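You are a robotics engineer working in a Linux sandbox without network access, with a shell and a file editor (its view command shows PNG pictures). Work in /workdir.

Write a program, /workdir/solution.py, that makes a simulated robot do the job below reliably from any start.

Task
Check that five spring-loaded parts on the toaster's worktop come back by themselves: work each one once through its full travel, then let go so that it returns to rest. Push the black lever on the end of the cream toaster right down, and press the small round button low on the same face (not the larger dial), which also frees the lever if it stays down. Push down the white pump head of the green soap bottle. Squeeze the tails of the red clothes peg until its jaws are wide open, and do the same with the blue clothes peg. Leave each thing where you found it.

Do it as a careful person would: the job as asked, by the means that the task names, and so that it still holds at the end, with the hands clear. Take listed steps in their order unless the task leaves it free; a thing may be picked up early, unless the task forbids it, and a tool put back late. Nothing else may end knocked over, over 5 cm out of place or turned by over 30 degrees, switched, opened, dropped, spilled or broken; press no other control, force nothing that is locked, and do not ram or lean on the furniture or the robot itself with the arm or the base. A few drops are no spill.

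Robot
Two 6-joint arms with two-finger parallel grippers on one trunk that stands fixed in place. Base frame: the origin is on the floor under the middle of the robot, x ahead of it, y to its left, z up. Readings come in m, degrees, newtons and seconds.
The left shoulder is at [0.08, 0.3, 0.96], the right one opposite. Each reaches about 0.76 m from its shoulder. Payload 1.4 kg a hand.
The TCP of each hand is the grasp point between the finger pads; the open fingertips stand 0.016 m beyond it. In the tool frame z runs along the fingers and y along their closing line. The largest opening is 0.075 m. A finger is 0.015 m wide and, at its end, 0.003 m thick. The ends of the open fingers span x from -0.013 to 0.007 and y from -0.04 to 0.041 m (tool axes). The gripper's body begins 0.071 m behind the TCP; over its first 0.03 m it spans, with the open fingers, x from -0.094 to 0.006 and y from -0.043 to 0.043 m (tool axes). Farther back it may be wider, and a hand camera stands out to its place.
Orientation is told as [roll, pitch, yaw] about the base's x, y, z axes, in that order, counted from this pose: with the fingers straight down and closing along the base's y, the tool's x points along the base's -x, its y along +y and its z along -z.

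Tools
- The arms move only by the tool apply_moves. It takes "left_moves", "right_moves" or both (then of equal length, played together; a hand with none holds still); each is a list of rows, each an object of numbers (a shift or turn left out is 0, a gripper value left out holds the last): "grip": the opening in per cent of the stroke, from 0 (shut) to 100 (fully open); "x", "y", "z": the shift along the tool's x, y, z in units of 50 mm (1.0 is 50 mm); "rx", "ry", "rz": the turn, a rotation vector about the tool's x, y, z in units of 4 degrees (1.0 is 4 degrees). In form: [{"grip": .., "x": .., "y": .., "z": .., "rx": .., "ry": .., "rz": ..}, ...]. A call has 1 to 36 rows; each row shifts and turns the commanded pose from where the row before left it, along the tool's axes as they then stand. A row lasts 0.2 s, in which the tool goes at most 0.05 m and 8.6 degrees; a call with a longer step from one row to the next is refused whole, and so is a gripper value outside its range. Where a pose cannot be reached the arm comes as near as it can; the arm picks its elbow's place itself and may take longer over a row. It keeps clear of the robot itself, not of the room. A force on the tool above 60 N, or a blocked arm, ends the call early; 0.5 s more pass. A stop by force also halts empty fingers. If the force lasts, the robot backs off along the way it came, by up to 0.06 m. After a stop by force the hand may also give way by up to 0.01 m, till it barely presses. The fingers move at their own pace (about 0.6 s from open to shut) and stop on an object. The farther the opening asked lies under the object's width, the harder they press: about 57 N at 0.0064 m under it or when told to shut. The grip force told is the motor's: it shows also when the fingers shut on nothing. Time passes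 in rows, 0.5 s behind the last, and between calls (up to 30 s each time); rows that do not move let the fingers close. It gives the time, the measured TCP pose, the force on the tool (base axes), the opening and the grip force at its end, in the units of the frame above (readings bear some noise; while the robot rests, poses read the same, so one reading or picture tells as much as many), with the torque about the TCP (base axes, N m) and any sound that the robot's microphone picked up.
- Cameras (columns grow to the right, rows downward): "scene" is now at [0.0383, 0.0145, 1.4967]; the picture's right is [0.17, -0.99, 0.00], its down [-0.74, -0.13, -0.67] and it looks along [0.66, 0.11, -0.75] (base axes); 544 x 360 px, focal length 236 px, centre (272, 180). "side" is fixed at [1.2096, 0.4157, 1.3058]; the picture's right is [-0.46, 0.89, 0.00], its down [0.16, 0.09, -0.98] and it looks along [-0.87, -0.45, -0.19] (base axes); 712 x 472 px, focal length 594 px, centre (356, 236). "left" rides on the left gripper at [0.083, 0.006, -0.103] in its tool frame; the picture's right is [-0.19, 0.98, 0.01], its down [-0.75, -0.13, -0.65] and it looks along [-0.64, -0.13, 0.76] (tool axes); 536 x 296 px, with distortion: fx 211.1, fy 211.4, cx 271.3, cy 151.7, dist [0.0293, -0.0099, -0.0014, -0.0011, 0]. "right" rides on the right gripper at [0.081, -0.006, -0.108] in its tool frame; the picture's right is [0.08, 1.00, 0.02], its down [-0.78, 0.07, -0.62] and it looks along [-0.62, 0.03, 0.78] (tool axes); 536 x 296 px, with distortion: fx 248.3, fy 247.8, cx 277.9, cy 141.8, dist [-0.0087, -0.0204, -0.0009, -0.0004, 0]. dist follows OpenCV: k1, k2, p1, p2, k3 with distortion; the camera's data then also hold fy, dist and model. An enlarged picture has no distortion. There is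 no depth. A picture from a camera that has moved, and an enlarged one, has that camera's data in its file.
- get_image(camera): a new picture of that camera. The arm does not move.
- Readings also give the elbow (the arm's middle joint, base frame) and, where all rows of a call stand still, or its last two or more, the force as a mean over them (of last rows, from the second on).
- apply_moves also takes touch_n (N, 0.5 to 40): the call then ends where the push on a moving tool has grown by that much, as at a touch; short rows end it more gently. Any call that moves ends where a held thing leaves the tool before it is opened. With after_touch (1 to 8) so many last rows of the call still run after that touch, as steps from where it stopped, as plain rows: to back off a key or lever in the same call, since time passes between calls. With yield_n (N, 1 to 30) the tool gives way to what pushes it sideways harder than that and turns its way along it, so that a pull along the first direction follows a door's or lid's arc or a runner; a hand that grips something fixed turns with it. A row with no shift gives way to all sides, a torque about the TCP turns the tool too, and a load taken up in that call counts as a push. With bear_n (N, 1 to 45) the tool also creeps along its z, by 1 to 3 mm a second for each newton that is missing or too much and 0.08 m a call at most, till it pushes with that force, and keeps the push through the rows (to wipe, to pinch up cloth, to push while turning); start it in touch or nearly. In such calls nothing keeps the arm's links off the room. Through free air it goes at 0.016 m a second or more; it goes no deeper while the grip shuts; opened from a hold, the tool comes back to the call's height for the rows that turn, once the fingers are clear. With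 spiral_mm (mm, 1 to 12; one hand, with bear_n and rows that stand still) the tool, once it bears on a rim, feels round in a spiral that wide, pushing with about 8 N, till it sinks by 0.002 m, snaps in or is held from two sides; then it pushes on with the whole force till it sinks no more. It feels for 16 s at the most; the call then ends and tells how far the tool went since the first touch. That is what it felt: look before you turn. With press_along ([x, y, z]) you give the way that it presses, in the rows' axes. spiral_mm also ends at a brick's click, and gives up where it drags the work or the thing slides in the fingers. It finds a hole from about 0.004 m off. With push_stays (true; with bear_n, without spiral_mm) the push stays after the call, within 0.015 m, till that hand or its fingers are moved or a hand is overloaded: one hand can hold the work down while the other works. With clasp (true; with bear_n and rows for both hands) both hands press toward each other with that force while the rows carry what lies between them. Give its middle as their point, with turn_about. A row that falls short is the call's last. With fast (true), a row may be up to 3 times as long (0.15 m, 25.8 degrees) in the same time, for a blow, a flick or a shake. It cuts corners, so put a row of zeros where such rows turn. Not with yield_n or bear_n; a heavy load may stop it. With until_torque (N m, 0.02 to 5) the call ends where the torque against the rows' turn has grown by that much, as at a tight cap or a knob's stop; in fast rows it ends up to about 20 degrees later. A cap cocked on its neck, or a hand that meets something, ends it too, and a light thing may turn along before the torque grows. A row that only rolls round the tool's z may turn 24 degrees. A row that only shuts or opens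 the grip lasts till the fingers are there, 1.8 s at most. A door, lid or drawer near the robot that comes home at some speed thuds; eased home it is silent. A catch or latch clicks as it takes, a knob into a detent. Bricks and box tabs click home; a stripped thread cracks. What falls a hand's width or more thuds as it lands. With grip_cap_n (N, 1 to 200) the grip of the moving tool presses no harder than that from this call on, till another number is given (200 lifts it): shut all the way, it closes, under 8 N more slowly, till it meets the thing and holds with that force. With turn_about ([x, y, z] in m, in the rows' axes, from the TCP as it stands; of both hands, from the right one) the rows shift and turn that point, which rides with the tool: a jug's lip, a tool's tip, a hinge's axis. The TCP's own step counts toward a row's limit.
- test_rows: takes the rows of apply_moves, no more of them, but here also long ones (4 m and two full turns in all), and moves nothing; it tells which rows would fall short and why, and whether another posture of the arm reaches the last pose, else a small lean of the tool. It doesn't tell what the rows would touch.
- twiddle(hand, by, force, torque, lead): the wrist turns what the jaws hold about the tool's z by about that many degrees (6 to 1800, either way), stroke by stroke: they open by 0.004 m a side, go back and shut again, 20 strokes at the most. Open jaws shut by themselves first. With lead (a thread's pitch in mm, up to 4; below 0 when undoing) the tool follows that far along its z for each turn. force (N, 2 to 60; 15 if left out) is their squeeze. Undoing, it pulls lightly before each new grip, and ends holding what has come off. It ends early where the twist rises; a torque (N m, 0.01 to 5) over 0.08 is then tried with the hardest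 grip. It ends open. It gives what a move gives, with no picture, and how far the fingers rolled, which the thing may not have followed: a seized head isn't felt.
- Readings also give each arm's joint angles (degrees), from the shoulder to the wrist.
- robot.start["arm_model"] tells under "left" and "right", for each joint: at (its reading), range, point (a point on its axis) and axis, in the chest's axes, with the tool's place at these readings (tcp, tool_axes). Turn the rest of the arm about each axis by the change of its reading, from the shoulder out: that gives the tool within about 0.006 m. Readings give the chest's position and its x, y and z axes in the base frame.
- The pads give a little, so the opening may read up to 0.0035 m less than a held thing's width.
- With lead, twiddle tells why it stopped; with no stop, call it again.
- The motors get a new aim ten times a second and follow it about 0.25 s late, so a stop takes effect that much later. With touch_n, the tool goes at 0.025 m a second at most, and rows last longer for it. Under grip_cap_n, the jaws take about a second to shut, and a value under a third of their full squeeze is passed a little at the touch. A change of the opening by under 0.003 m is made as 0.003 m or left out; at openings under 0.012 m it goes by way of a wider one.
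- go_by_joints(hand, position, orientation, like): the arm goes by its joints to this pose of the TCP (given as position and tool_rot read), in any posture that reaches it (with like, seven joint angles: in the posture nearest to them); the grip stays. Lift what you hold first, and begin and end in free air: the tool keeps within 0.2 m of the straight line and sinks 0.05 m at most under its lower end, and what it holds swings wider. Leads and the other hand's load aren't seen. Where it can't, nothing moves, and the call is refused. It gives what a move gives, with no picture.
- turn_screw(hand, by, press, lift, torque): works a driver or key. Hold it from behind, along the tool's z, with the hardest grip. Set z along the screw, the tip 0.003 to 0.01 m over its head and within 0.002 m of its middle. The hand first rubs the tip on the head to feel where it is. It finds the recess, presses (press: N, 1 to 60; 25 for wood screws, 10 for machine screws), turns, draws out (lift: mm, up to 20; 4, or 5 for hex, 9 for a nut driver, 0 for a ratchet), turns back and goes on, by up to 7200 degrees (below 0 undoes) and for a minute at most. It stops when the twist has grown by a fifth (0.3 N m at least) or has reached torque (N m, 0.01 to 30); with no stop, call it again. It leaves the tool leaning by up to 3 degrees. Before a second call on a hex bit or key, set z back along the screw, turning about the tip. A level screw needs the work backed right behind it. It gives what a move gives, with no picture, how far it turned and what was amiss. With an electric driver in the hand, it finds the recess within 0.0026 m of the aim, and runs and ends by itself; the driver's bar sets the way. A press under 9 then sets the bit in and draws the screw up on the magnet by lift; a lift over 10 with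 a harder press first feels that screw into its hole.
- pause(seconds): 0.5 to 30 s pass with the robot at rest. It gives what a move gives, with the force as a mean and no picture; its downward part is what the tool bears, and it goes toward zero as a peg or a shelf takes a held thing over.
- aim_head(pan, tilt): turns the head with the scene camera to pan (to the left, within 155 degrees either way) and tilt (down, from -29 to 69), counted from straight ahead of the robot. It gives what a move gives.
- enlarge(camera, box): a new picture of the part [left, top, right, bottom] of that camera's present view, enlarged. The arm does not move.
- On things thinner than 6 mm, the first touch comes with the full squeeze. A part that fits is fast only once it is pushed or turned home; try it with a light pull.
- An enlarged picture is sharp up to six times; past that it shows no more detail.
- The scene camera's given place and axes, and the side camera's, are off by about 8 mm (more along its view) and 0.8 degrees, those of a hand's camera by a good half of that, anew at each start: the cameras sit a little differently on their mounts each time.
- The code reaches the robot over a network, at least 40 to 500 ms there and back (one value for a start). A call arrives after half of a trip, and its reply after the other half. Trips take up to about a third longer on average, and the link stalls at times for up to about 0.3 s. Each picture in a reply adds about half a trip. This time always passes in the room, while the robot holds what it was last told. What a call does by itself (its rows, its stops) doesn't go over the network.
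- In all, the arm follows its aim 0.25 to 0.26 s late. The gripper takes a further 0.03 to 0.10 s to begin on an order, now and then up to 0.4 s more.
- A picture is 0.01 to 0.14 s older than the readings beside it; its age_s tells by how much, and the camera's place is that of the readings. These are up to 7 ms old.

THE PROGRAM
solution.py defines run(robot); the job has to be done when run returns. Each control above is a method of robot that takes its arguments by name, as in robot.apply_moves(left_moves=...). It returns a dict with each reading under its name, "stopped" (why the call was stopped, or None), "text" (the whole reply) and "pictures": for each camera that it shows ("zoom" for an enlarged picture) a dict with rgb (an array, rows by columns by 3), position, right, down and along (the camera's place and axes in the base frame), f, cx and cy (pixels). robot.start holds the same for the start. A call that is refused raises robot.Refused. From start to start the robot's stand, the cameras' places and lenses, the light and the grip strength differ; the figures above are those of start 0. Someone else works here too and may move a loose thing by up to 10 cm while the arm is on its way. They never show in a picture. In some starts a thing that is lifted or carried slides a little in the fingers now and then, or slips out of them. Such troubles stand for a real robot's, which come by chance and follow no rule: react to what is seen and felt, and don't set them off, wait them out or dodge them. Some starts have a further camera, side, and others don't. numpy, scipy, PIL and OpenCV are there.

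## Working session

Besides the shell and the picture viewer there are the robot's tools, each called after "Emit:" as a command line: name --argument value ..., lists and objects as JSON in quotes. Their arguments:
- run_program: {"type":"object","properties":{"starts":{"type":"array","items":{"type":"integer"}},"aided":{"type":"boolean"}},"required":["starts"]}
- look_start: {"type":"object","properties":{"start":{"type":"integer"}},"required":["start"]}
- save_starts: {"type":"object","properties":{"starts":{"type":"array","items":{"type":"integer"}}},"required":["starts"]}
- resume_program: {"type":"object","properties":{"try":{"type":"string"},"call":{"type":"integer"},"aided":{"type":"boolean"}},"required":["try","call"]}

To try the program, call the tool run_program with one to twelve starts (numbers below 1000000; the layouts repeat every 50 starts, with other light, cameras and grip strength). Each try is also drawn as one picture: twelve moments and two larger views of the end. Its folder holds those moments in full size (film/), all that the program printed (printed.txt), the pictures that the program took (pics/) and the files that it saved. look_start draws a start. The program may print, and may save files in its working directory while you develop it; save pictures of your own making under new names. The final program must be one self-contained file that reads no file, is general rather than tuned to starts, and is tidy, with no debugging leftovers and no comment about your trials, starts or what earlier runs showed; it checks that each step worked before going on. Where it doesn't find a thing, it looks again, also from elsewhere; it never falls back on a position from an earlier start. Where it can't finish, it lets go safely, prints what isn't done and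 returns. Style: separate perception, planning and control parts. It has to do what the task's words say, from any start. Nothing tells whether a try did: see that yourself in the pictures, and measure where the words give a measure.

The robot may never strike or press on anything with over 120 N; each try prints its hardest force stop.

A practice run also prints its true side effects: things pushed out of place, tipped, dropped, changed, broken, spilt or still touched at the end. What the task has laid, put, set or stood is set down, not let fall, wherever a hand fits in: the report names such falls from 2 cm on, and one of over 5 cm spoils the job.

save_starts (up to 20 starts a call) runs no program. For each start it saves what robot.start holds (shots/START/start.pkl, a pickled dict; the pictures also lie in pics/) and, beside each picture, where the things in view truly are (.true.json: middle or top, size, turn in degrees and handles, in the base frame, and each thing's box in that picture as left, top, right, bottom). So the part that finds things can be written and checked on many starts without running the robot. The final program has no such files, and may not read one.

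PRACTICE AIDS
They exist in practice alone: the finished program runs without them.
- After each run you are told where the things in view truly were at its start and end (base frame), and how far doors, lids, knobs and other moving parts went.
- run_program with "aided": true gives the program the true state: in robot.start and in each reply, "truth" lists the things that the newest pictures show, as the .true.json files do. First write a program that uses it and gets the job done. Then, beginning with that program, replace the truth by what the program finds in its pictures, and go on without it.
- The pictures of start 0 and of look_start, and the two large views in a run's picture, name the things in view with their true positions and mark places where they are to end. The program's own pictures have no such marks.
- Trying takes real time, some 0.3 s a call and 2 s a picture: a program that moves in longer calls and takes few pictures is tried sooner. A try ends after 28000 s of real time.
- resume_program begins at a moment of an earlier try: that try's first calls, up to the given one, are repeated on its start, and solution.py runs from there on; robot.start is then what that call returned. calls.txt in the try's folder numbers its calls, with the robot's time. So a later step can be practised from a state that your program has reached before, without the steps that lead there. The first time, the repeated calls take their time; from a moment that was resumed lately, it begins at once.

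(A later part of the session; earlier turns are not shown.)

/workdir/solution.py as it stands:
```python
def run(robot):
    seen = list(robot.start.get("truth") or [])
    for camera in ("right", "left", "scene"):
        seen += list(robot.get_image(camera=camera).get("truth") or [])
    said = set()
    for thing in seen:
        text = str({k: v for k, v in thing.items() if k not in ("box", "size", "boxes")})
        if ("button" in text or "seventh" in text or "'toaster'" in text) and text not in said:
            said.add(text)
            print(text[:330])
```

Emit:
resume_program --try "059_start23" --call 70 --aided true

```text
start 23: the program ran to its end; ended at 99 s after 3 calls; force stops 0; side effects: toaster cancel is still touched; picture: runs/061_start23/film.png
truly, at the start (base frame, m): toaster lever middle [0.689, -0.201, 1.029], slid to -0.0 (shut 0.0, open 0.076); toaster cancel button middle [0.628, -0.11, 0.941], slid to -0.0 (shut 0.0, open 0.002); washing-up liquid pump head middle [0.549, 0.087, 1.067], slid to -0.0 (shut 0.0, open 0.016); seventh clothes peg jaw middle [0.546, 0.014, 0.907], turned to -0.0 degrees (shut 0.0, open 16.0); ninth clothes peg jaw middle [0.396, -0.052, 0.907], turned to -0.0 degrees (shut 0.0, open 16.0); clothes peg middle [0.404, -0.055, 0.907], turned -9.0 degrees; toaster browning dial middle [0.586, -0.154, 0.941], turned to 100.0 degrees (shut 0.0, open 250.0); washing-up liquid pump middle [0.562, 0.099, 0.97], turned -45.0 degrees; clothes peg middle [0.546, 0.023, 0.907], turned 99.0 degrees; toaster middle [0.713, -0.222, 0.998], turned -130.0 degrees
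truly, at the end (base frame, m): toaster lever middle [0.689, -0.201, 1.029], slid to -0.0 (shut 0.0, open 0.076); toaster cancel button middle [0.629, -0.112, 0.941], slid to 0.002 (shut 0.0, open 0.002); washing-up liquid pump head middle [0.549, 0.087, 1.067], slid to -0.0 (shut 0.0, open 0.016); seventh clothes peg jaw middle [0.546, 0.014, 0.907], turned to -0.0 degrees (shut 0.0, open 16.0); ninth clothes peg jaw middle [0.396, -0.052, 0.907], turned to -0.0 degrees (shut 0.0, open 16.0); toaster browning dial middle [0.586, -0.154, 0.941], turned to 100.0 degrees (shut 0.0, open 250.0); clothes peg middle [0.546, 0.023, 0.907], turned 99.0 degrees; toaster middle [0.713, -0.222, 0.998], turned -130.0 degrees; washing-up liquid pump middle [0.562, 0.099, 0.97], turned -45.0 degrees; clothes peg middle [0.404, -0.055, 0.907], turned -9.0 degrees; toaster cord middle [0.908, -0.227, 0.936]; kettle switch middle [0.879, 0.112, 0.941], turned to 0.0 degrees (shut 0.0, open 14.0); toaster plug middle [0.967, -0.214, 1.073], turned -130.0 degrees; kettle middle [0.968, 0.068, 1.017], turned -130.0 degrees; dishwasher isolator switch middle [0.836, -0.352, 1.199], turned to 0.0 degrees (shut 0.0, open 50.0); oven isolator switch middle [0.81, -0.382, 1.199], turned to 0.0 degrees (shut 0.0, open 50.0)
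truly, parts that move: toaster lever slides from 0 (shut) to 76 (open) mm: -0 at the start, -0 to 76 on the way, -0 at the end; toaster cancel button slides from 0 (shut) to 2 (open) mm: -0 at the start, -0 to 2 on the way, 2 at the end; washing-up liquid pump head slides from 0 (shut) to 16 (open) mm: -0 at the start, -0 to -0 on the way, -0 at the end; seventh clothes peg jaw turns from 0 (shut) to 16 (open) degrees: -0 at the start, -0 to -0 on the way, -0 at the end; ninth clothes peg jaw turns from 0 (shut) to 16 (open) degrees: -0 at the start, -0 to -0 on the way, -0 at the end; toaster browning dial turns from 0 (shut) to 250 (open) degrees: 100 at the start, 100 to 100 on the way, 100 at the end; hood isolator switch turns from 0 (shut) to 50 (open) degrees: 0 at the start, 0 to 0 on the way, 0 at the end; oven isolator switch turns from 0 (shut) to 50 (open) degrees: 0 at the start, 0 to 0 on the way, 0 at the end
{'name': 'toaster cancel button', 'centre': [0.629, -0.112, 0.941], 'handles': [[0.628, -0.11, 0.941]], 'moves': 'slides', 'axis': [0.76, -0.65, 0.0], 'now': 0.002, 'shut_open': [0.0, 0.002]}
{'name': 'seventh clothes peg jaw', 'centre': [0.546, 0.014, 0.907], 'moves': 'turns', 'axis': [0.0, 0.0, 1.0], 'pivot': [0.545, 0.018, 0.903], 'now': -0.0, 'shut_open': [0.0, 16.0]}
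{'name': 'toaster', 'centre': [0.713, -0.222, 0.998], 'yaw': -130.0, 'tilt': 0, 'foot_top_z': [0.903, 1.093]}
```

Emit:
resume_program --try "059_start23" --call 141 --aided true

```text
start 23: the program ran to its end; ended at 208 s after 3 calls; force stops 0; side effects: clothes peg is still touched; clothes peg jaw is still touched; picture: runs/062_start23/film.png
truly, at the start (base frame, m): toaster lever middle [0.689, -0.201, 1.029], slid to -0.0 (shut 0.0, open 0.076); toaster cancel button middle [0.628, -0.11, 0.941], slid to -0.0 (shut 0.0, open 0.002); washing-up liquid pump head middle [0.549, 0.087, 1.067], slid to -0.0 (shut 0.0, open 0.016); seventh clothes peg jaw middle [0.546, 0.014, 0.907], turned to -0.0 degrees (shut 0.0, open 16.0); ninth clothes peg jaw middle [0.396, -0.052, 0.907], turned to -0.0 degrees (shut 0.0, open 16.0); clothes peg middle [0.404, -0.055, 0.907], turned -9.0 degrees; toaster browning dial middle [0.586, -0.154, 0.941], turned to 100.0 degrees (shut 0.0, open 250.0); washing-up liquid pump middle [0.562, 0.099, 0.97], turned -45.0 degrees; clothes peg middle [0.546, 0.023, 0.907], turned 99.0 degrees; toaster middle [0.713, -0.222, 0.998], turned -130.0 degrees
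truly, at the end (base frame, m): toaster lever middle [0.689, -0.201, 1.029], slid to -0.0 (shut 0.0, open 0.076); toaster cancel button middle [0.628, -0.11, 0.941], slid to -0.0 (shut 0.0, open 0.002); washing-up liquid pump head middle [0.549, 0.087, 1.067], slid to -0.0 (shut 0.0, open 0.016); seventh clothes peg jaw middle [0.547, 0.01, 0.908], turned to 12.0 degrees (shut 0.0, open 16.0); ninth clothes peg jaw middle [0.396, -0.052, 0.907], turned to -0.0 degrees (shut 0.0, open 16.0); clothes peg middle [0.546, 0.018, 0.909], turned 99.0 degrees; washing-up liquid pump middle [0.562, 0.099, 0.97], turned -45.0 degrees; toaster browning dial middle [0.586, -0.154, 0.941], turned to 100.0 degrees (shut 0.0, open 250.0); clothes peg middle [0.404, -0.055, 0.907], turned -9.0 degrees; toaster middle [0.713, -0.222, 0.998], turned -130.0 degrees; kettle switch middle [0.879, 0.112, 0.941], turned to 0.0 degrees (shut 0.0, open 14.0); saucepan middle [0.784, 0.261, 0.951], turned -174.0 degrees; saucepan lid middle [0.867, 0.27, 1.018], turned -174.0 degrees; kettle middle [0.968, 0.068, 1.017], turned -130.0 degrees; toaster cord middle [0.908, -0.227, 0.936]; kettle base middle [0.989, 0.092, 0.914], turned -130.0 degrees
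truly, parts that move: toaster lever slides from 0 (shut) to 76 (open) mm: -0 at the start, -0 to -0 on the way, -0 at the end; toaster cancel button slides from 0 (shut) to 2 (open) mm: -0 at the start, -0 to 2 on the way, -0 at the end; washing-up liquid pump head slides from 0 (shut) to 16 (open) mm: -0 at the start, -0 to 16 on the way, -0 at the end; seventh clothes peg jaw turns from 0 (shut) to 16 (open) degrees: -0 at the start, -0 to 12.1 on the way, 12 at the end; ninth clothes peg jaw turns from 0 (shut) to 16 (open) degrees: -0 at the start, -0 to -0 on the way, -0 at the end; toaster browning dial turns from 0 (shut) to 250 (open) degrees: 100 at the start, 100 to 100 on the way, 100 at the end; kettle switch turns from 0 (shut) to 14 (open) degrees: 0 at the start, 0 to 0 on the way, 0 at the end; dishwasher isolator switch turns from 0 (shut) to 50 (open) degrees: 0 at the start, 0 to 0 on the way, 0 at the end
{'name': 'toaster cancel button', 'centre': [0.628, -0.11, 0.941], 'handles': [[0.626, -0.109, 0.941]], 'moves': 'slides', 'axis': [0.76, -0.65, 0.0], 'now': -0.0, 'shut_open': [0.0, 0.002]}
{'name': 'seventh clothes peg jaw', 'centre': [0.547, 0.01, 0.908], 'moves': 'turns', 'axis': [0.06, -0.15, 0.99], 'pivot': [0.545, 0.014, 0.904], 'now': 12.1, 'shut_open': [0.0, 16.0]}
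{'name': 'toaster', 'centre': [0.713, -0.222, 0.998], 'yaw': -130.0, 'tilt': 0, 'foot_top_z': [0.903, 1.093]}
{'name': 'seventh clothes peg jaw', 'centre': [0.547, 0.01, 0.908], 'moves': 'turns', 'axis': [0.06, -0.15, 0.99], 'pivot': [0.545, 0.014, 0.904], 'now': 12.0, 'shut_open': [0.0, 16.0]}
```

Emit:
resume_program --try "059_start29" --call 62 --aided true

```text
start 29: the program ran to its end; ended at 88 s after 3 calls; force stops 0; side effects: toaster cancel is still touched; picture: runs/063_start29/film.png
truly, at the start (base frame, m): toaster lever middle [0.644, -0.187, 1.042], slid to -0.0 (shut 0.0, open 0.076); toaster cancel button middle [0.59, -0.091, 0.954], slid to -0.0 (shut 0.0, open 0.002); washing-up liquid pump head middle [0.54, 0.126, 1.08], slid to -0.0 (shut 0.0, open 0.016); seventh clothes peg jaw middle [0.489, 0.053, 0.921], turned to -0.0 degrees (shut 0.0, open 16.0); ninth clothes peg jaw middle [0.469, -0.026, 0.921], turned to -0.0 degrees (shut 0.0, open 16.0); washing-up liquid pump middle [0.546, 0.143, 0.983], turned -18.0 degrees; clothes peg middle [0.491, 0.062, 0.921], turned 85.0 degrees; toaster browning dial middle [0.545, -0.131, 0.954], turned to 100.0 degrees (shut 0.0, open 250.0); clothes peg middle [0.473, -0.018, 0.921], turned 71.0 degrees; toaster middle [0.666, -0.209, 1.011], turned -135.0 degrees; saucepan middle [0.768, 0.309, 0.964], turned 179.0 degrees; baking cupboard right door middle [0.414, 0.074, 0.515], turned to 0.0 degrees (shut 0.0, open 100.0)
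truly, at the end (base frame, m): toaster lever middle [0.644, -0.187, 0.966], slid to 0.0754 (shut 0.0, open 0.076); toaster cancel button middle [0.59, -0.091, 0.954], slid to -0.0 (shut 0.0, open 0.002); washing-up liquid pump head middle [0.54, 0.126, 1.08], slid to -0.0 (shut 0.0, open 0.016); seventh clothes peg jaw middle [0.489, 0.053, 0.921], turned to -0.0 degrees (shut 0.0, open 16.0); ninth clothes peg jaw middle [0.469, -0.026, 0.921], turned to -0.0 degrees (shut 0.0, open 16.0); toaster browning dial middle [0.545, -0.131, 0.954], turned to 100.0 degrees (shut 0.0, open 250.0); clothes peg middle [0.473, -0.018, 0.921], turned 71.0 degrees; toaster middle [0.666, -0.209, 1.011], turned -135.0 degrees; clothes peg middle [0.491, 0.062, 0.921], turned 85.0 degrees; washing-up liquid pump middle [0.546, 0.143, 0.983], turned -18.0 degrees; toaster cord middle [0.86, -0.231, 0.949]; kettle switch middle [0.86, 0.109, 0.954], turned to 0.0 degrees (shut 0.0, open 14.0); toaster plug middle [0.92, -0.224, 1.086], turned -135.0 degrees; kettle middle [0.945, 0.058, 1.029], turned -135.0 degrees; kettle base middle [0.968, 0.08, 0.927], turned -135.0 degrees
truly, parts that move: toaster lever slides from 0 (shut) to 76 (open) mm: -0 at the start, -0 to 76 on the way, 75.4 at the end; toaster cancel button slides from 0 (shut) to 2 (open) mm: -0 at the start, -0 to -0 on the way, -0 at the end; washing-up liquid pump head slides from 0 (shut) to 16 (open) mm: -0 at the start, -0 to -0 on the way, -0 at the end; seventh clothes peg jaw turns from 0 (shut) to 16 (open) degrees: -0 at the start, -0 to -0 on the way, -0 at the end; ninth clothes peg jaw turns from 0 (shut) to 16 (open) degrees: -0 at the start, -0 to -0 on the way, -0 at the end; toaster browning dial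 turns from 0 (shut) to 250 (open) degrees: 100 at the start, 100 to 100 on the way, 100 at the end; baking cupboard right door turns from 0 (shut) to 100 (open) degrees: 0 at the start, 0 to 0 on the way, 0 at the end; kettle switch turns from 0 (shut) to 14 (open) degrees: 0 at the start, 0 to 0 on the way, 0 at the end
{'name': 'toaster cancel button', 'centre': [0.59, -0.091, 0.954], 'handles': [[0.589, -0.09, 0.954]], 'moves': 'slides', 'axis': [0.71, -0.71, 0.0], 'now': -0.0, 'shut_open': [0.0, 0.002]}
{'name': 'seventh clothes peg jaw', 'centre': [0.489, 0.053, 0.921], 'moves': 'turns', 'axis': [0.0, 0.0, 1.0], 'pivot': [0.488, 0.057, 0.916], 'now': -0.0, 'shut_open': [0.0, 16.0]}
{'name': 'toaster', 'centre': [0.666, -0.209, 1.011], 'yaw': -135.0, 'tilt': 0, 'foot_top_z': [0.916, 1.106]}
```

Emit:
resume_program --try "059_start29" --call 71 --aided true

```text
start 29: the program ran to its end; ended at 99 s after 3 calls; force stops 0; side effects: toaster is still touched; picture: runs/064_start29/film.png
truly, at the start (base frame, m): toaster lever middle [0.644, -0.187, 1.042], slid to -0.0 (shut 0.0, open 0.076); toaster cancel button middle [0.59, -0.091, 0.954], slid to -0.0 (shut 0.0, open 0.002); washing-up liquid pump head middle [0.54, 0.126, 1.08], slid to -0.0 (shut 0.0, open 0.016); seventh clothes peg jaw middle [0.489, 0.053, 0.921], turned to -0.0 degrees (shut 0.0, open 16.0); ninth clothes peg jaw middle [0.469, -0.026, 0.921], turned to -0.0 degrees (shut 0.0, open 16.0); washing-up liquid pump middle [0.546, 0.143, 0.983], turned -18.0 degrees; clothes peg middle [0.491, 0.062, 0.921], turned 85.0 degrees; toaster browning dial middle [0.545, -0.131, 0.954], turned to 100.0 degrees (shut 0.0, open 250.0); clothes peg middle [0.473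, -0.018, 0.921], turned 71.0 degrees; toaster middle [0.666, -0.209, 1.011], turned -135.0 degrees; saucepan middle [0.768, 0.309, 0.964], turned 179.0 degrees; baking cupboard right door middle [0.414, 0.074, 0.515], turned to 0.0 degrees (shut 0.0, open 100.0)
truly, at the end (base frame, m): toaster lever middle [0.654, -0.196, 1.042], slid to -0.0 (shut 0.0, open 0.076); toaster cancel button middle [0.605, -0.097, 0.954], slid to -0.0 (shut 0.0, open 0.002); washing-up liquid pump head middle [0.54, 0.126, 1.08], slid to -0.0 (shut 0.0, open 0.016); seventh clothes peg jaw middle [0.489, 0.053, 0.921], turned to -0.0 degrees (shut 0.0, open 16.0); ninth clothes peg jaw middle [0.469, -0.026, 0.921], turned to -0.0 degrees (shut 0.0, open 16.0); toaster browning dial middle [0.558, -0.135, 0.954], turned to 100.0 degrees (shut 0.0, open 250.0); clothes peg middle [0.473, -0.018, 0.921], turned 71.0 degrees; toaster middle [0.675, -0.219, 1.011], turned -138.0 degrees; clothes peg middle [0.491, 0.062, 0.921], turned 85.0 degrees; washing-up liquid pump middle [0.546, 0.143, 0.983], turned -18.0 degrees; toaster cord middle [0.863, -0.239, 0.949]; kettle switch middle [0.86, 0.109, 0.954], turned to 0.0 degrees (shut 0.0, open 14.0); toaster plug middle [0.92, -0.224, 1.086], turned -135.0 degrees; kettle middle [0.945, 0.058, 1.029], turned -135.0 degrees; kettle base middle [0.968, 0.08, 0.927], turned -135.0 degrees
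truly, parts that move: toaster lever slides from 0 (shut) to 76 (open) mm: -0 at the start, -0 to 75.4 on the way, -0 at the end; toaster cancel button slides from 0 (shut) to 2 (open) mm: -0 at the start, -0 to 2 on the way, -0 at the end; washing-up liquid pump head slides from 0 (shut) to 16 (open) mm: -0 at the start, -0 to -0 on the way, -0 at the end; seventh clothes peg jaw turns from 0 (shut) to 16 (open) degrees: -0 at the start, -0 to -0 on the way, -0 at the end; ninth clothes peg jaw turns from 0 (shut) to 16 (open) degrees: -0 at the start, -0 to -0 on the way, -0 at the end; toaster browning dial turns from 0 (shut) to 250 (open) degrees: 100 at the start, 100 to 100 on the way, 100 at the end; baking cupboard right door turns from 0 (shut) to 100 (open) degrees: 0 at the start, 0 to 0 on the way, 0 at the end; kettle switch turns from 0 (shut) to 14 (open) degrees: 0 at the start, 0 to 0 on the way, 0 at the end
{'name': 'toaster cancel button', 'centre': [0.602, -0.096, 0.954], 'handles': [[0.6, -0.095, 0.954]], 'moves': 'slides', 'axis': [0.68, -0.73, 0.0], 'now': 0.0019, 'shut_open': [0.0, 0.002]}
{'name': 'seventh clothes peg jaw', 'centre': [0.489, 0.053, 0.921], 'moves': 'turns', 'axis': [0.0, 0.0, 1.0], 'pivot': [0.488, 0.057, 0.916], 'now': -0.0, 'shut_open': [0.0, 16.0]}
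{'name': 'toaster', 'centre': [0.671, -0.215, 1.011], 'yaw': -137.0, 'tilt': 0, 'foot_top_z': [0.916, 1.106]}
{'name': 'toaster cancel button', 'centre': [0.603, -0.095, 0.954], 'handles': [[0.601, -0.094, 0.954]], 'moves': 'slides', 'axis': [0.67, -0.74, 0.0], 'now': 0.0004, 'shut_open': [0.0, 0.002]}
{'name': 'toaster', 'centre': [0.672, -0.216, 1.011], 'yaw': -138.0, 'tilt': 0, 'foot_top_z': [0.916, 1.106]}
{'name': 'toaster cancel button', 'centre': [0.604, -0.096, 0.954], 'handles': [[0.602, -0.094, 0.954]], 'moves': 'slides', 'axis': [0.67, -0.74, 0.0], 'now': -0.0, 'shut_open': [0.0, 0.002]}
{'name': 'toaster', 'centre': [0.673, -0.217, 1.011], 'yaw': -138.0, 'tilt': 0, 'foot_top_z': [0.916, 1.106]}
{'name': 'toaster cancel button', 'centre': [0.605, -0.097, 0.954], 'handles': [[0.604, -0.096, 0.954]], 'moves': 'slides', 'axis': [0.67, -0.74, 0.0], 'now': -0.0, 'shut_open': [0.0, 0.002]}
{'name': 'toaster', 'centre': [0.674, -0.218, 1.011], 'yaw': -138.0, 'tilt': 0, 'foot_top_z': [0.916, 1.106]}
```

```bash
cd /workdir && cp solution_final_v10.py solution.py && md5sum solution.py
```

```text
8479cc2250ad9932055c5e632e70cad8  solution.py
```

Emit:
run_program --starts '[30,31,32,33,34,35,36]'

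```text
start 30: the program ran to its end; ended at 263 s after 163 calls; force stops 0; side effects: none; picture: runs/065_start30/film.png
truly, at the start (base frame, m): toaster lever middle [0.65, -0.14, 1.03], slid to -0.0 (shut 0.0, open 0.076); washing-up liquid pump head middle [0.511, 0.187, 1.068], slid to -0.0 (shut 0.0, open 0.016); seventh clothes peg jaw middle [0.533, 0.093, 0.909], turned to -0.0 degrees (shut 0.0, open 16.0); ninth clothes peg jaw middle [0.414, -0.065, 0.909], turned to -0.0 degrees (shut 0.0, open 16.0); washing-up liquid pump middle [0.529, 0.188, 0.972], turned -87.0 degrees; clothes peg middle [0.423, -0.067, 0.909], turned -8.0 degrees; clothes peg middle [0.541, 0.097, 0.909], turned 32.0 degrees; toaster browning dial middle [0.546, -0.093, 0.942], turned to 100.0 degrees (shut 0.0, open 250.0); toaster middle [0.674, -0.16, 0.999], turned -130.0 degrees; saucepan middle [0.747, 0.375, 0.953], turned -148.0 degrees; baking cupboard right door middle [0.396, 0.098, 0.503], turned to 0.0 degrees (shut 0.0, open 100.0)
truly, at the end (base frame, m): toaster lever middle [0.65, -0.14, 1.03], slid to -0.0 (shut 0.0, open 0.076); washing-up liquid pump head middle [0.511, 0.188, 1.068], slid to -0.0 (shut 0.0, open 0.016); seventh clothes peg jaw middle [0.527, 0.089, 0.909], turned to -0.0 degrees (shut 0.0, open 16.0); ninth clothes peg jaw middle [0.416, -0.068, 0.909], turned to -0.0 degrees (shut 0.0, open 16.0); washing-up liquid pump middle [0.529, 0.188, 0.972], turned -88.0 degrees; clothes peg middle [0.425, -0.071, 0.909], turned -8.0 degrees; toaster browning dial middle [0.546, -0.093, 0.942], turned to 100.0 degrees (shut 0.0, open 250.0); clothes peg middle [0.534, 0.095, 0.909], turned 42.0 degrees; toaster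 middle [0.674, -0.16, 0.999], turned -130.0 degrees; hood isolator switch middle [0.722, -0.381, 1.2], turned to 0.0 degrees (shut 0.0, open 50.0)
truly, parts that move: toaster lever slides from 0 (shut) to 76 (open) mm: -0 at the start, -0 to 76 on the way, -0 at the end; washing-up liquid pump head slides from 0 (shut) to 16 (open) mm: -0 at the start, -0 to 16 on the way, -0 at the end; seventh clothes peg jaw turns from 0 (shut) to 16 (open) degrees: -0 at the start, -0 to 16 on the way, -0 at the end; ninth clothes peg jaw turns from 0 (shut) to 16 (open) degrees: -0 at the start, -0 to 16 on the way, -0 at the end; toaster browning dial turns from 0 (shut) to 250 (open) degrees: 100 at the start, 100 to 100 on the way, 100 at the end; baking cupboard right door turns from 0 (shut) to 100 (open) degrees: 0 at the start, 0 to 0 on the way, 0 at the end; hood isolator switch turns from 0 (shut) to 50 (open) degrees: 0 at the start, 0 to 0 on the way, 0 at the end; fridge isolator switch turns from 0 (shut) to 50 (open) degrees: 0 at the start, 0 to 0 on the way, 0 at the end
All five parts came back.

start 31: the program ran to its end; ended at 260 s after 166 calls; force stops 0; side effects: none; picture: runs/065_start31/film.png
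truly, at the start (base frame, m): toaster lever middle [0.654, -0.116, 1.033], slid to -0.0 (shut 0.0, open 0.076); toaster cancel button middle [0.59, -0.028, 0.944], slid to -0.0 (shut 0.0, open 0.002); washing-up liquid pump head middle [0.499, 0.215, 1.07], slid to -0.0 (shut 0.0, open 0.016); seventh clothes peg jaw middle [0.452, 0.115, 0.912], turned to -0.0 degrees (shut 0.0, open 16.0); ninth clothes peg jaw middle [0.442, -0.002, 0.912], turned to -0.0 degrees (shut 0.0, open 16.0); washing-up liquid pump middle [0.503, 0.233, 0.974], turned -12.0 degrees; clothes peg middle [0.462, 0.116, 0.912], turned 11.0 degrees; toaster browning dial middle [0.55, -0.073, 0.944], turned to 100.0 degrees (shut 0.0, open 250.0); clothes peg middle [0.443, 0.008, 0.912], turned 88.0 degrees; toaster middle [0.679, -0.136, 1.001], turned -128.0 degrees; baking cupboard right door middle [0.394, 0.114, 0.505], turned to 0.0 degrees (shut 0.0, open 100.0)
truly, at the end (base frame, m): toaster lever middle [0.654, -0.116, 1.033], slid to -0.0 (shut 0.0, open 0.076); toaster cancel button middle [0.59, -0.028, 0.944], slid to -0.0 (shut 0.0, open 0.002); washing-up liquid pump head middle [0.499, 0.215, 1.07], slid to -0.0 (shut 0.0, open 0.016); seventh clothes peg jaw middle [0.452, 0.115, 0.912], turned to -0.0 degrees (shut 0.0, open 16.0); ninth clothes peg jaw middle [0.442, -0.004, 0.912], turned to -0.0 degrees (shut 0.0, open 16.0); washing-up liquid pump middle [0.503, 0.233, 0.974], turned -12.0 degrees; clothes peg middle [0.462, 0.116, 0.912], turned 12.0 degrees; toaster browning dial middle [0.55, -0.073, 0.944], turned to 100.0 degrees (shut 0.0, open 250.0); clothes peg middle [0.443, 0.006, 0.912], turned 87.0 degrees; toaster middle [0.679, -0.136, 1.001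], turned -128.0 degrees; hood isolator switch middle [0.733, -0.356, 1.202], turned to 0.0 degrees (shut 0.0, open 50.0); fridge isolator switch middle [0.758, -0.324, 1.202], turned to 0.0 degrees (shut 0.0, open 50.0); saucepan middle [0.741, 0.327, 0.955], turned -124.0 degrees; saucepan lid middle [0.787, 0.396, 1.022], turned -124.0 degrees
truly, parts that move: toaster lever slides from 0 (shut) to 76 (open) mm: -0 at the start, -0 to 76 on the way, -0 at the end; toaster cancel button slides from 0 (shut) to 2 (open) mm: -0 at the start, -0 to 2 on the way, -0 at the end; washing-up liquid pump head slides from 0 (shut) to 16 (open) mm: -0 at the start, -0 to 16 on the way, -0 at the end; seventh clothes peg jaw turns from 0 (shut) to 16 (open) degrees: -0 at the start, -0 to 16 on the way, -0 at the end; ninth clothes peg jaw turns from 0 (shut) to 16 (open) degrees: -0 at the start, -0 to 16 on the way, -0 at the end; toaster browning dial turns from 0 (shut) to 250 (open) degrees: 100 at the start, 100 to 100 on the way, 100 at the end; baking cupboard right door turns from 0 (shut) to 100 (open) degrees: 0 at the start, 0 to 0 on the way, 0 at the end; hood isolator switch turns from 0 (shut) to 50 (open) degrees: 0 at the start, 0 to 0 on the way, 0 at the end
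All five parts came back.

start 32: the program ran to its end; ended at 286 s after 168 calls; force stops 0; side effects: none; picture: runs/065_start32/film.png
truly, at the start (base frame, m): toaster lever middle [0.64, -0.243, 1.028], slid to -0.0 (shut 0.0, open 0.076); toaster cancel button middle [0.592, -0.144, 0.94], slid to -0.0 (shut 0.0, open 0.002); washing-up liquid pump head middle [0.535, 0.094, 1.066], slid to -0.0 (shut 0.0, open 0.016); seventh clothes peg jaw middle [0.554, 0.001, 0.907], turned to -0.0 degrees (shut 0.0, open 16.0); ninth clothes peg jaw middle [0.461, -0.097, 0.907], turned to -0.0 degrees (shut 0.0, open 16.0); washing-up liquid pump middle [0.552, 0.099, 0.969], turned -74.0 degrees; clothes peg middle [0.469, -0.094, 0.907], turned 29.0 degrees; toaster browning dial middle [0.545, -0.181, 0.94], turned to 100.0 degrees (shut 0.0, open 250.0); clothes peg middle [0.559, 0.008, 0.907], turned 64.0 degrees; toaster middle [0.661, -0.266, 0.997], turned -138.0 degrees; saucepan middle [0.736, 0.205, 0.951], turned -179.0 degrees; saucepan lid middle [0.819, 0.206, 1.017], turned -179.0 degrees
truly, at the end (base frame, m): toaster lever middle [0.64, -0.243, 1.028], slid to -0.0 (shut 0.0, open 0.076); toaster cancel button middle [0.592, -0.144, 0.94], slid to -0.0 (shut 0.0, open 0.002); washing-up liquid pump head middle [0.535, 0.094, 1.066], slid to -0.0 (shut 0.0, open 0.016); seventh clothes peg jaw middle [0.557, 0.0, 0.907], turned to -0.0 degrees (shut 0.0, open 16.0); ninth clothes peg jaw middle [0.455, -0.098, 0.907], turned to -0.0 degrees (shut 0.0, open 16.0); toaster browning dial middle [0.545, -0.181, 0.94], turned to 100.0 degrees (shut 0.0, open 250.0); clothes peg middle [0.463, -0.095, 0.907], turned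 28.0 degrees; toaster middle [0.661, -0.266, 0.997], turned -138.0 degrees; washing-up liquid pump middle [0.552, 0.099, 0.969], turned -74.0 degrees; hood isolator switch middle [0.675, -0.492, 1.198], turned to 0.0 degrees (shut 0.0, open 50.0); fridge isolator switch middle [0.705, -0.466, 1.198], turned to 0.0 degrees (shut 0.0, open 50.0); clothes peg middle [0.561, 0.007, 0.907], turned 65.0 degrees
truly, parts that move: toaster lever slides from 0 (shut) to 76 (open) mm: -0 at the start, -0 to 76 on the way, -0 at the end; toaster cancel button slides from 0 (shut) to 2 (open) mm: -0 at the start, -0 to 2 on the way, -0 at the end; washing-up liquid pump head slides from 0 (shut) to 16 (open) mm: -0 at the start, -0 to 16 on the way, -0 at the end; seventh clothes peg jaw turns from 0 (shut) to 16 (open) degrees: -0 at the start, -0 to 16 on the way, -0 at the end; ninth clothes peg jaw turns from 0 (shut) to 16 (open) degrees: -0 at the start, -0 to 16 on the way, -0 at the end; toaster browning dial turns from 0 (shut) to 250 (open) degrees: 100 at the start, 100 to 100 on the way, 100 at the end; hood isolator switch turns from 0 (shut) to 50 (open) degrees: 0 at the start, 0 to 0 on the way, 0 at the end; fridge isolator switch turns from 0 (shut) to 50 (open) degrees: 0 at the start, 0 to 0 on the way, 0 at the end
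All five parts came back.

start 33: the program ran to its end; ended at 266 s after 199 calls; force stops 0; side effects: none; picture: runs/065_start33/film.png
truly, at the start (base frame, m): toaster lever middle [0.663, -0.162, 1.036], slid to -0.0 (shut 0.0, open 0.076); washing-up liquid pump head middle [0.598, 0.131, 1.074], slid to -0.0 (shut 0.0, open 0.016); seventh clothes peg jaw middle [0.471, 0.076, 0.915], turned to -0.0 degrees (shut 0.0, open 16.0); ninth clothes peg jaw middle [0.386, -0.091, 0.915], turned to -0.0 degrees (shut 0.0, open 16.0); clothes peg middle [0.386, -0.082, 0.915], turned 100.0 degrees; clothes peg middle [0.476, 0.083, 0.915], turned 58.0 degrees; toaster browning dial middle [0.559, -0.117, 0.948], turned to 100.0 degrees (shut 0.0, open 250.0); washing-up liquid pump middle [0.61, 0.145, 0.977], turned -40.0 degrees; toaster middle [0.687, -0.181, 1.005], turned -129.0 degrees; saucepan middle [0.72, 0.291, 0.959], turned 172.0 degrees; saucepan lid middle [0.803, 0.28, 1.025], turned 172.0 degrees; baking cupboard right door middle [0.405, 0.072, 0.509], turned to 0.0 degrees (shut 0.0, open 100.0)
truly, at the end (base frame, m): toaster lever middle [0.663, -0.162, 1.036], slid to -0.0 (shut 0.0, open 0.076); toaster cancel button middle [0.599, -0.072, 0.948], slid to -0.0 (shut 0.0, open 0.002); washing-up liquid pump head middle [0.598, 0.131, 1.074], slid to -0.0 (shut 0.0, open 0.016); seventh clothes peg jaw middle [0.471, 0.075, 0.915], turned to -0.0 degrees (shut 0.0, open 16.0); ninth clothes peg jaw middle [0.386, -0.092, 0.915], turned to -0.0 degrees (shut 0.0, open 16.0); clothes peg middle [0.386, -0.082, 0.915], turned 99.0 degrees; clothes peg middle [0.477, 0.083, 0.915], turned 59.0 degrees; toaster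 browning dial middle [0.559, -0.117, 0.948], turned to 100.0 degrees (shut 0.0, open 250.0); washing-up liquid pump middle [0.61, 0.145, 0.977], turned -40.0 degrees; toaster middle [0.687, -0.181, 1.005], turned -129.0 degrees; hood isolator switch middle [0.738, -0.402, 1.206], turned to 0.0 degrees (shut 0.0, open 50.0); fridge isolator switch middle [0.763, -0.371, 1.206], turned to 0.0 degrees (shut 0.0, open 50.0)
truly, parts that move: toaster lever slides from 0 (shut) to 76 (open) mm: -0 at the start, -0 to 75.9 on the way, -0 at the end; washing-up liquid pump head slides from 0 (shut) to 16 (open) mm: -0 at the start, -0 to 16 on the way, -0 at the end; seventh clothes peg jaw turns from 0 (shut) to 16 (open) degrees: -0 at the start, -0 to 16 on the way, -0 at the end; ninth clothes peg jaw turns from 0 (shut) to 16 (open) degrees: -0 at the start, -0 to 16 on the way, -0 at the end; toaster browning dial turns from 0 (shut) to 250 (open) degrees: 100 at the start, 100 to 100 on the way, 100 at the end; baking cupboard right door turns from 0 (shut) to 100 (open) degrees: 0 at the start, 0 to 0 on the way, 0 at the end; hood isolator switch turns from 0 (shut) to 50 (open) degrees: 0 at the start, 0 to 0 on the way, 0 at the end; fridge isolator switch turns from 0 (shut) to 50 (open) degrees: 0 at the start, 0 to 0 on the way, 0 at the end
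All five parts came back.

start 34: the program ran to its end; ended at 241 s after 183 calls; force stops 1, the hardest at 65 N; side effects: none; picture: runs/065_start34/film.png
truly, at the start (base frame, m): toaster lever middle [0.658, -0.193, 1.028], slid to -0.0 (shut 0.0, open 0.076); toaster cancel button middle [0.601, -0.099, 0.94], slid to -0.0 (shut 0.0, open 0.002); washing-up liquid pump head middle [0.572, 0.196, 1.066], slid to -0.0 (shut 0.0, open 0.016); seventh clothes peg jaw middle [0.572, 0.014, 0.907], turned to -0.0 degrees (shut 0.0, open 16.0); ninth clothes peg jaw middle [0.437, -0.099, 0.907], turned to -0.0 degrees (shut 0.0, open 16.0); clothes peg middle [0.442, -0.091, 0.907], turned 67.0 degrees; washing-up liquid pump middle [0.589, 0.202, 0.97], turned -71.0 degrees; toaster browning dial middle [0.557, -0.14, 0.94], turned to 100.0 degrees (shut 0.0, open 250.0); toaster middle [0.68, -0.214, 0.997], turned -133.0 degrees; clothes peg middle [0.581, 0.019, 0.907], turned 34.0 degrees; saucepan middle [0.757, 0.253, 0.951], turned -100.0 degrees; saucepan lid middle [0.773, 0.335, 1.017], turned -100.0 degrees
truly, at the end (base frame, m): toaster lever middle [0.66, -0.195, 1.028], slid to -0.0 (shut 0.0, open 0.076); toaster cancel button middle [0.604, -0.1, 0.94], slid to -0.0 (shut 0.0, open 0.002); washing-up liquid pump head middle [0.572, 0.196, 1.066], slid to -0.0 (shut 0.0, open 0.016); seventh clothes peg jaw middle [0.575, 0.015, 0.907], turned to -0.0 degrees (shut 0.0, open 16.0); ninth clothes peg jaw middle [0.436, -0.1, 0.907], turned to -0.0 degrees (shut 0.0, open 16.0); washing-up liquid pump middle [0.589, 0.202, 0.97], turned -71.0 degrees; clothes peg middle [0.441, -0.091, 0.907], turned 68.0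 degrees; toaster browning dial middle [0.56, -0.14, 0.94], turned to 100.0 degrees (shut 0.0, open 250.0); toaster middle [0.682, -0.216, 0.997], turned -134.0 degrees; hood isolator switch middle [0.715, -0.438, 1.198], turned to 0.0 degrees (shut 0.0, open 50.0); fridge isolator switch middle [0.742, -0.409, 1.198], turned to 0.0 degrees (shut 0.0, open 50.0); clothes peg middle [0.583, 0.02, 0.907], turned 34.0 degrees; saucepan lid middle [0.773, 0.335, 1.017], turned -100.0 degrees; oven isolator switch middle [0.769, -0.38, 1.198], turned to 0.0 degrees (shut 0.0, open 50.0); saucepan middle [0.757, 0.253, 0.951], turned -100.0 degrees
truly, parts that move: toaster lever slides from 0 (shut) to 76 (open) mm: -0 at the start, -0 to 75.6 on the way, -0 at the end; toaster cancel button slides from 0 (shut) to 2 (open) mm: -0 at the start, -0 to 1.2 on the way, -0 at the end; washing-up liquid pump head slides from 0 (shut) to 16 (open) mm: -0 at the start, -0 to 16 on the way, -0 at the end; seventh clothes peg jaw turns from 0 (shut) to 16 (open) degrees: -0 at the start, -0 to 16 on the way, -0 at the end; ninth clothes peg jaw turns from 0 (shut) to 16 (open) degrees: -0 at the start, -0 to 16 on the way, -0 at the end; toaster browning dial turns from 0 (shut) to 250 (open) degrees: 100 at the start, 100 to 100 on the way, 100 at the end; hood isolator switch turns from 0 (shut) to 50 (open) degrees: 0 at the start, 0 to 0 on the way, 0 at the end; fridge isolator switch turns from 0 (shut) to 50 (open) degrees: 0 at the start, 0 to 0 on the way, 0 at the end
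toaster lever: a move ended early: stopped in row 4 (right hand): the force on the tool passed its limit at 65 N (the readings are from after the stop); the commanded pose is now the measured one
toaster button: it clicked, but is too stiff to go home before the toaster slides
Not done: toaster button

start 35: the program ran to its end; ended at 235 s after 160 calls; force stops 0; side effects: none; picture: runs/065_start35/film.png
truly, at the start (base frame, m): toaster lever middle [0.682, -0.167, 1.033], slid to -0.0 (shut 0.0, open 0.076); toaster cancel button middle [0.624, -0.074, 0.945], slid to -0.0 (shut 0.0, open 0.002); washing-up liquid pump head middle [0.518, 0.162, 1.071], slid to -0.0 (shut 0.0, open 0.016); seventh clothes peg jaw middle [0.526, 0.02, 0.912], turned to -0.0 degrees (shut 0.0, open 16.0); ninth clothes peg jaw middle [0.476, -0.092, 0.912], turned to -0.0 degrees (shut 0.0, open 16.0); washing-up liquid pump middle [0.535, 0.169, 0.974], turned -68.0 degrees; clothes peg middle [0.48, -0.083, 0.912], turned 75.0 degrees; toaster browning dial middle [0.581, -0.116, 0.945], turned to 100.0 degrees (shut 0.0, open 250.0); clothes peg middle [0.532, 0.028, 0.912], turned 61.0 degrees; toaster middle [0.705, -0.188, 1.002], turned -132.0 degrees; baking cupboard right door middle [0.438, 0.081, 0.506], turned to 0.0 degrees (shut 0.0, open 100.0)
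truly, at the end (base frame, m): toaster lever middle [0.682, -0.167, 1.033], slid to -0.0 (shut 0.0, open 0.076); toaster cancel button middle [0.624, -0.074, 0.945], slid to -0.0 (shut 0.0, open 0.002); washing-up liquid pump head middle [0.518, 0.162, 1.071], slid to -0.0 (shut 0.0, open 0.016); seventh clothes peg jaw middle [0.526, 0.019, 0.912], turned to -0.0 degrees (shut 0.0, open 16.0); ninth clothes peg jaw middle [0.476, -0.087, 0.912], turned to -0.0 degrees (shut 0.0, open 16.0); washing-up liquid pump middle [0.535, 0.169, 0.974], turned -67.0 degrees; clothes peg middle [0.48, -0.078, 0.912], turned 74.0 degrees; toaster browning dial middle [0.581, -0.116, 0.945], turned to 100.0 degrees (shut 0.0, open 250.0); toaster middle [0.705, -0.188, 1.002], turned -132.0 degrees; clothes peg middle [0.531, 0.027, 0.912], turned 61.0 degrees
truly, parts that move: toaster lever slides from 0 (shut) to 76 (open) mm: -0 at the start, -0 to 76 on the way, -0 at the end; toaster cancel button slides from 0 (shut) to 2 (open) mm: -0 at the start, -0 to 2 on the way, -0 at the end; washing-up liquid pump head slides from 0 (shut) to 16 (open) mm: -0 at the start, -0 to 16 on the way, -0 at the end; seventh clothes peg jaw turns from 0 (shut) to 16 (open) degrees: -0 at the start, -0 to 16 on the way, -0 at the end; ninth clothes peg jaw turns from 0 (shut) to 16 (open) degrees: -0 at the start, -0 to 16 on the way, -0 at the end; toaster browning dial turns from 0 (shut) to 250 (open) degrees: 100 at the start, 100 to 100 on the way, 100 at the end; baking cupboard right door turns from 0 (shut) to 100 (open) degrees: 0 at the start, 0 to 0 on the way, 0 at the end; kettle switch turns from 0 (shut) to 14 (open) degrees: 0 at the start, 0 to 0 on the way, 0 at the end
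All five parts came back.

start 36: the program ran to its end; ended at 289 s after 171 calls; force stops 0; side effects: spilled 3 ml or g; picture: runs/065_start36/film.png
truly, at the start (base frame, m): toaster lever middle [0.665, -0.184, 1.031], slid to -0.0 (shut 0.0, open 0.076); toaster cancel button middle [0.608, -0.09, 0.943], slid to -0.0 (shut 0.0, open 0.002); washing-up liquid pump head middle [0.576, 0.128, 1.069], slid to -0.0 (shut 0.0, open 0.016); seventh clothes peg jaw middle [0.488, 0.062, 0.91], turned to -0.0 degrees (shut 0.0, open 16.0); ninth clothes peg jaw middle [0.419, -0.05, 0.91], turned to -0.0 degrees (shut 0.0, open 16.0); toaster browning dial middle [0.564, -0.131, 0.943], turned to 100.0 degrees (shut 0.0, open 250.0); clothes peg middle [0.496, 0.065, 0.91], turned 22.0 degrees; clothes peg middle [0.421, -0.041, 0.91], turned 86.0 degrees; washing-up liquid pump middle [0.594, 0.126, 0.972], turned -96.0 degrees; toaster middle [0.687, -0.205, 1.0], turned -133.0 degrees; saucepan middle [0.732, 0.235, 0.954], turned -105.0 degrees; saucepan lid middle [0.754, 0.316, 1.02], turned -105.0 degrees; baking cupboard right door middle [0.426, 0.07, 0.504], turned to 0.0 degrees (shut 0.0, open 100.0)
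truly, at the end (base frame, m): toaster lever middle [0.664, -0.184, 1.031], slid to -0.0 (shut 0.0, open 0.076); toaster cancel button middle [0.608, -0.09, 0.943], slid to -0.0 (shut 0.0, open 0.002); washing-up liquid pump head middle [0.576, 0.128, 1.069], slid to -0.0 (shut 0.0, open 0.016); seventh clothes peg jaw middle [0.486, 0.062, 0.91], turned to -0.0 degrees (shut 0.0, open 16.0); ninth clothes peg jaw middle [0.419, -0.051, 0.91], turned to -0.0 degrees (shut 0.0, open 16.0); toaster browning dial middle [0.564, -0.131, 0.943], turned to 100.0 degrees (shut 0.0, open 250.0); washing-up liquid pump middle [0.594, 0.126, 0.972], turned -95.0 degrees; clothes peg middle [0.421, -0.042, 0.91], turned 87.0 degrees; clothes peg middle [0.495, 0.064, 0.91], turned 22.0 degrees; toaster middle [0.687, -0.205, 1.0], turned -133.0 degrees; hood isolator switch middle [0.721, -0.429, 1.201], turned to 0.0 degrees (shut 0.0, open 50.0); saucepan lid middle [0.754, 0.316, 1.02], turned -105.0 degrees; fridge isolator switch middle [0.749, -0.4, 1.201], turned to 0.0 degrees (shut 0.0, open 50.0); saucepan middle [0.732, 0.235, 0.954], turned -105.0 degrees; oven isolator switch middle [0.776, -0.371, 1.201], turned to 0.0 degrees (shut 0.0, open 50.0)
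truly, parts that move: toaster lever slides from 0 (shut) to 76 (open) mm: -0 at the start, -0 to 76 on the way, -0 at the end; toaster cancel button slides from 0 (shut) to 2 (open) mm: -0 at the start, -0 to 2 on the way, -0 at the end; washing-up liquid pump head slides from 0 (shut) to 16 (open) mm: -0 at the start, -0 to 16 on the way, -0 at the end; seventh clothes peg jaw turns from 0 (shut) to 16 (open) degrees: -0 at the start, -0 to 16 on the way, -0 at the end; ninth clothes peg jaw turns from 0 (shut) to 16 (open) degrees: -0 at the start, -0 to 16 on the way, -0 at the end; toaster browning dial turns from 0 (shut) to 250 (open) degrees: 100 at the start, 100 to 100 on the way, 100 at the end; baking cupboard right door turns from 0 (shut) to 100 (open) degrees: 0 at the start, 0 to 0 on the way, 0 at the end; hood isolator switch turns from 0 (shut) to 50 (open) degrees: 0 at the start, 0 to 0 on the way, 0 at the end
All five parts came back.
```

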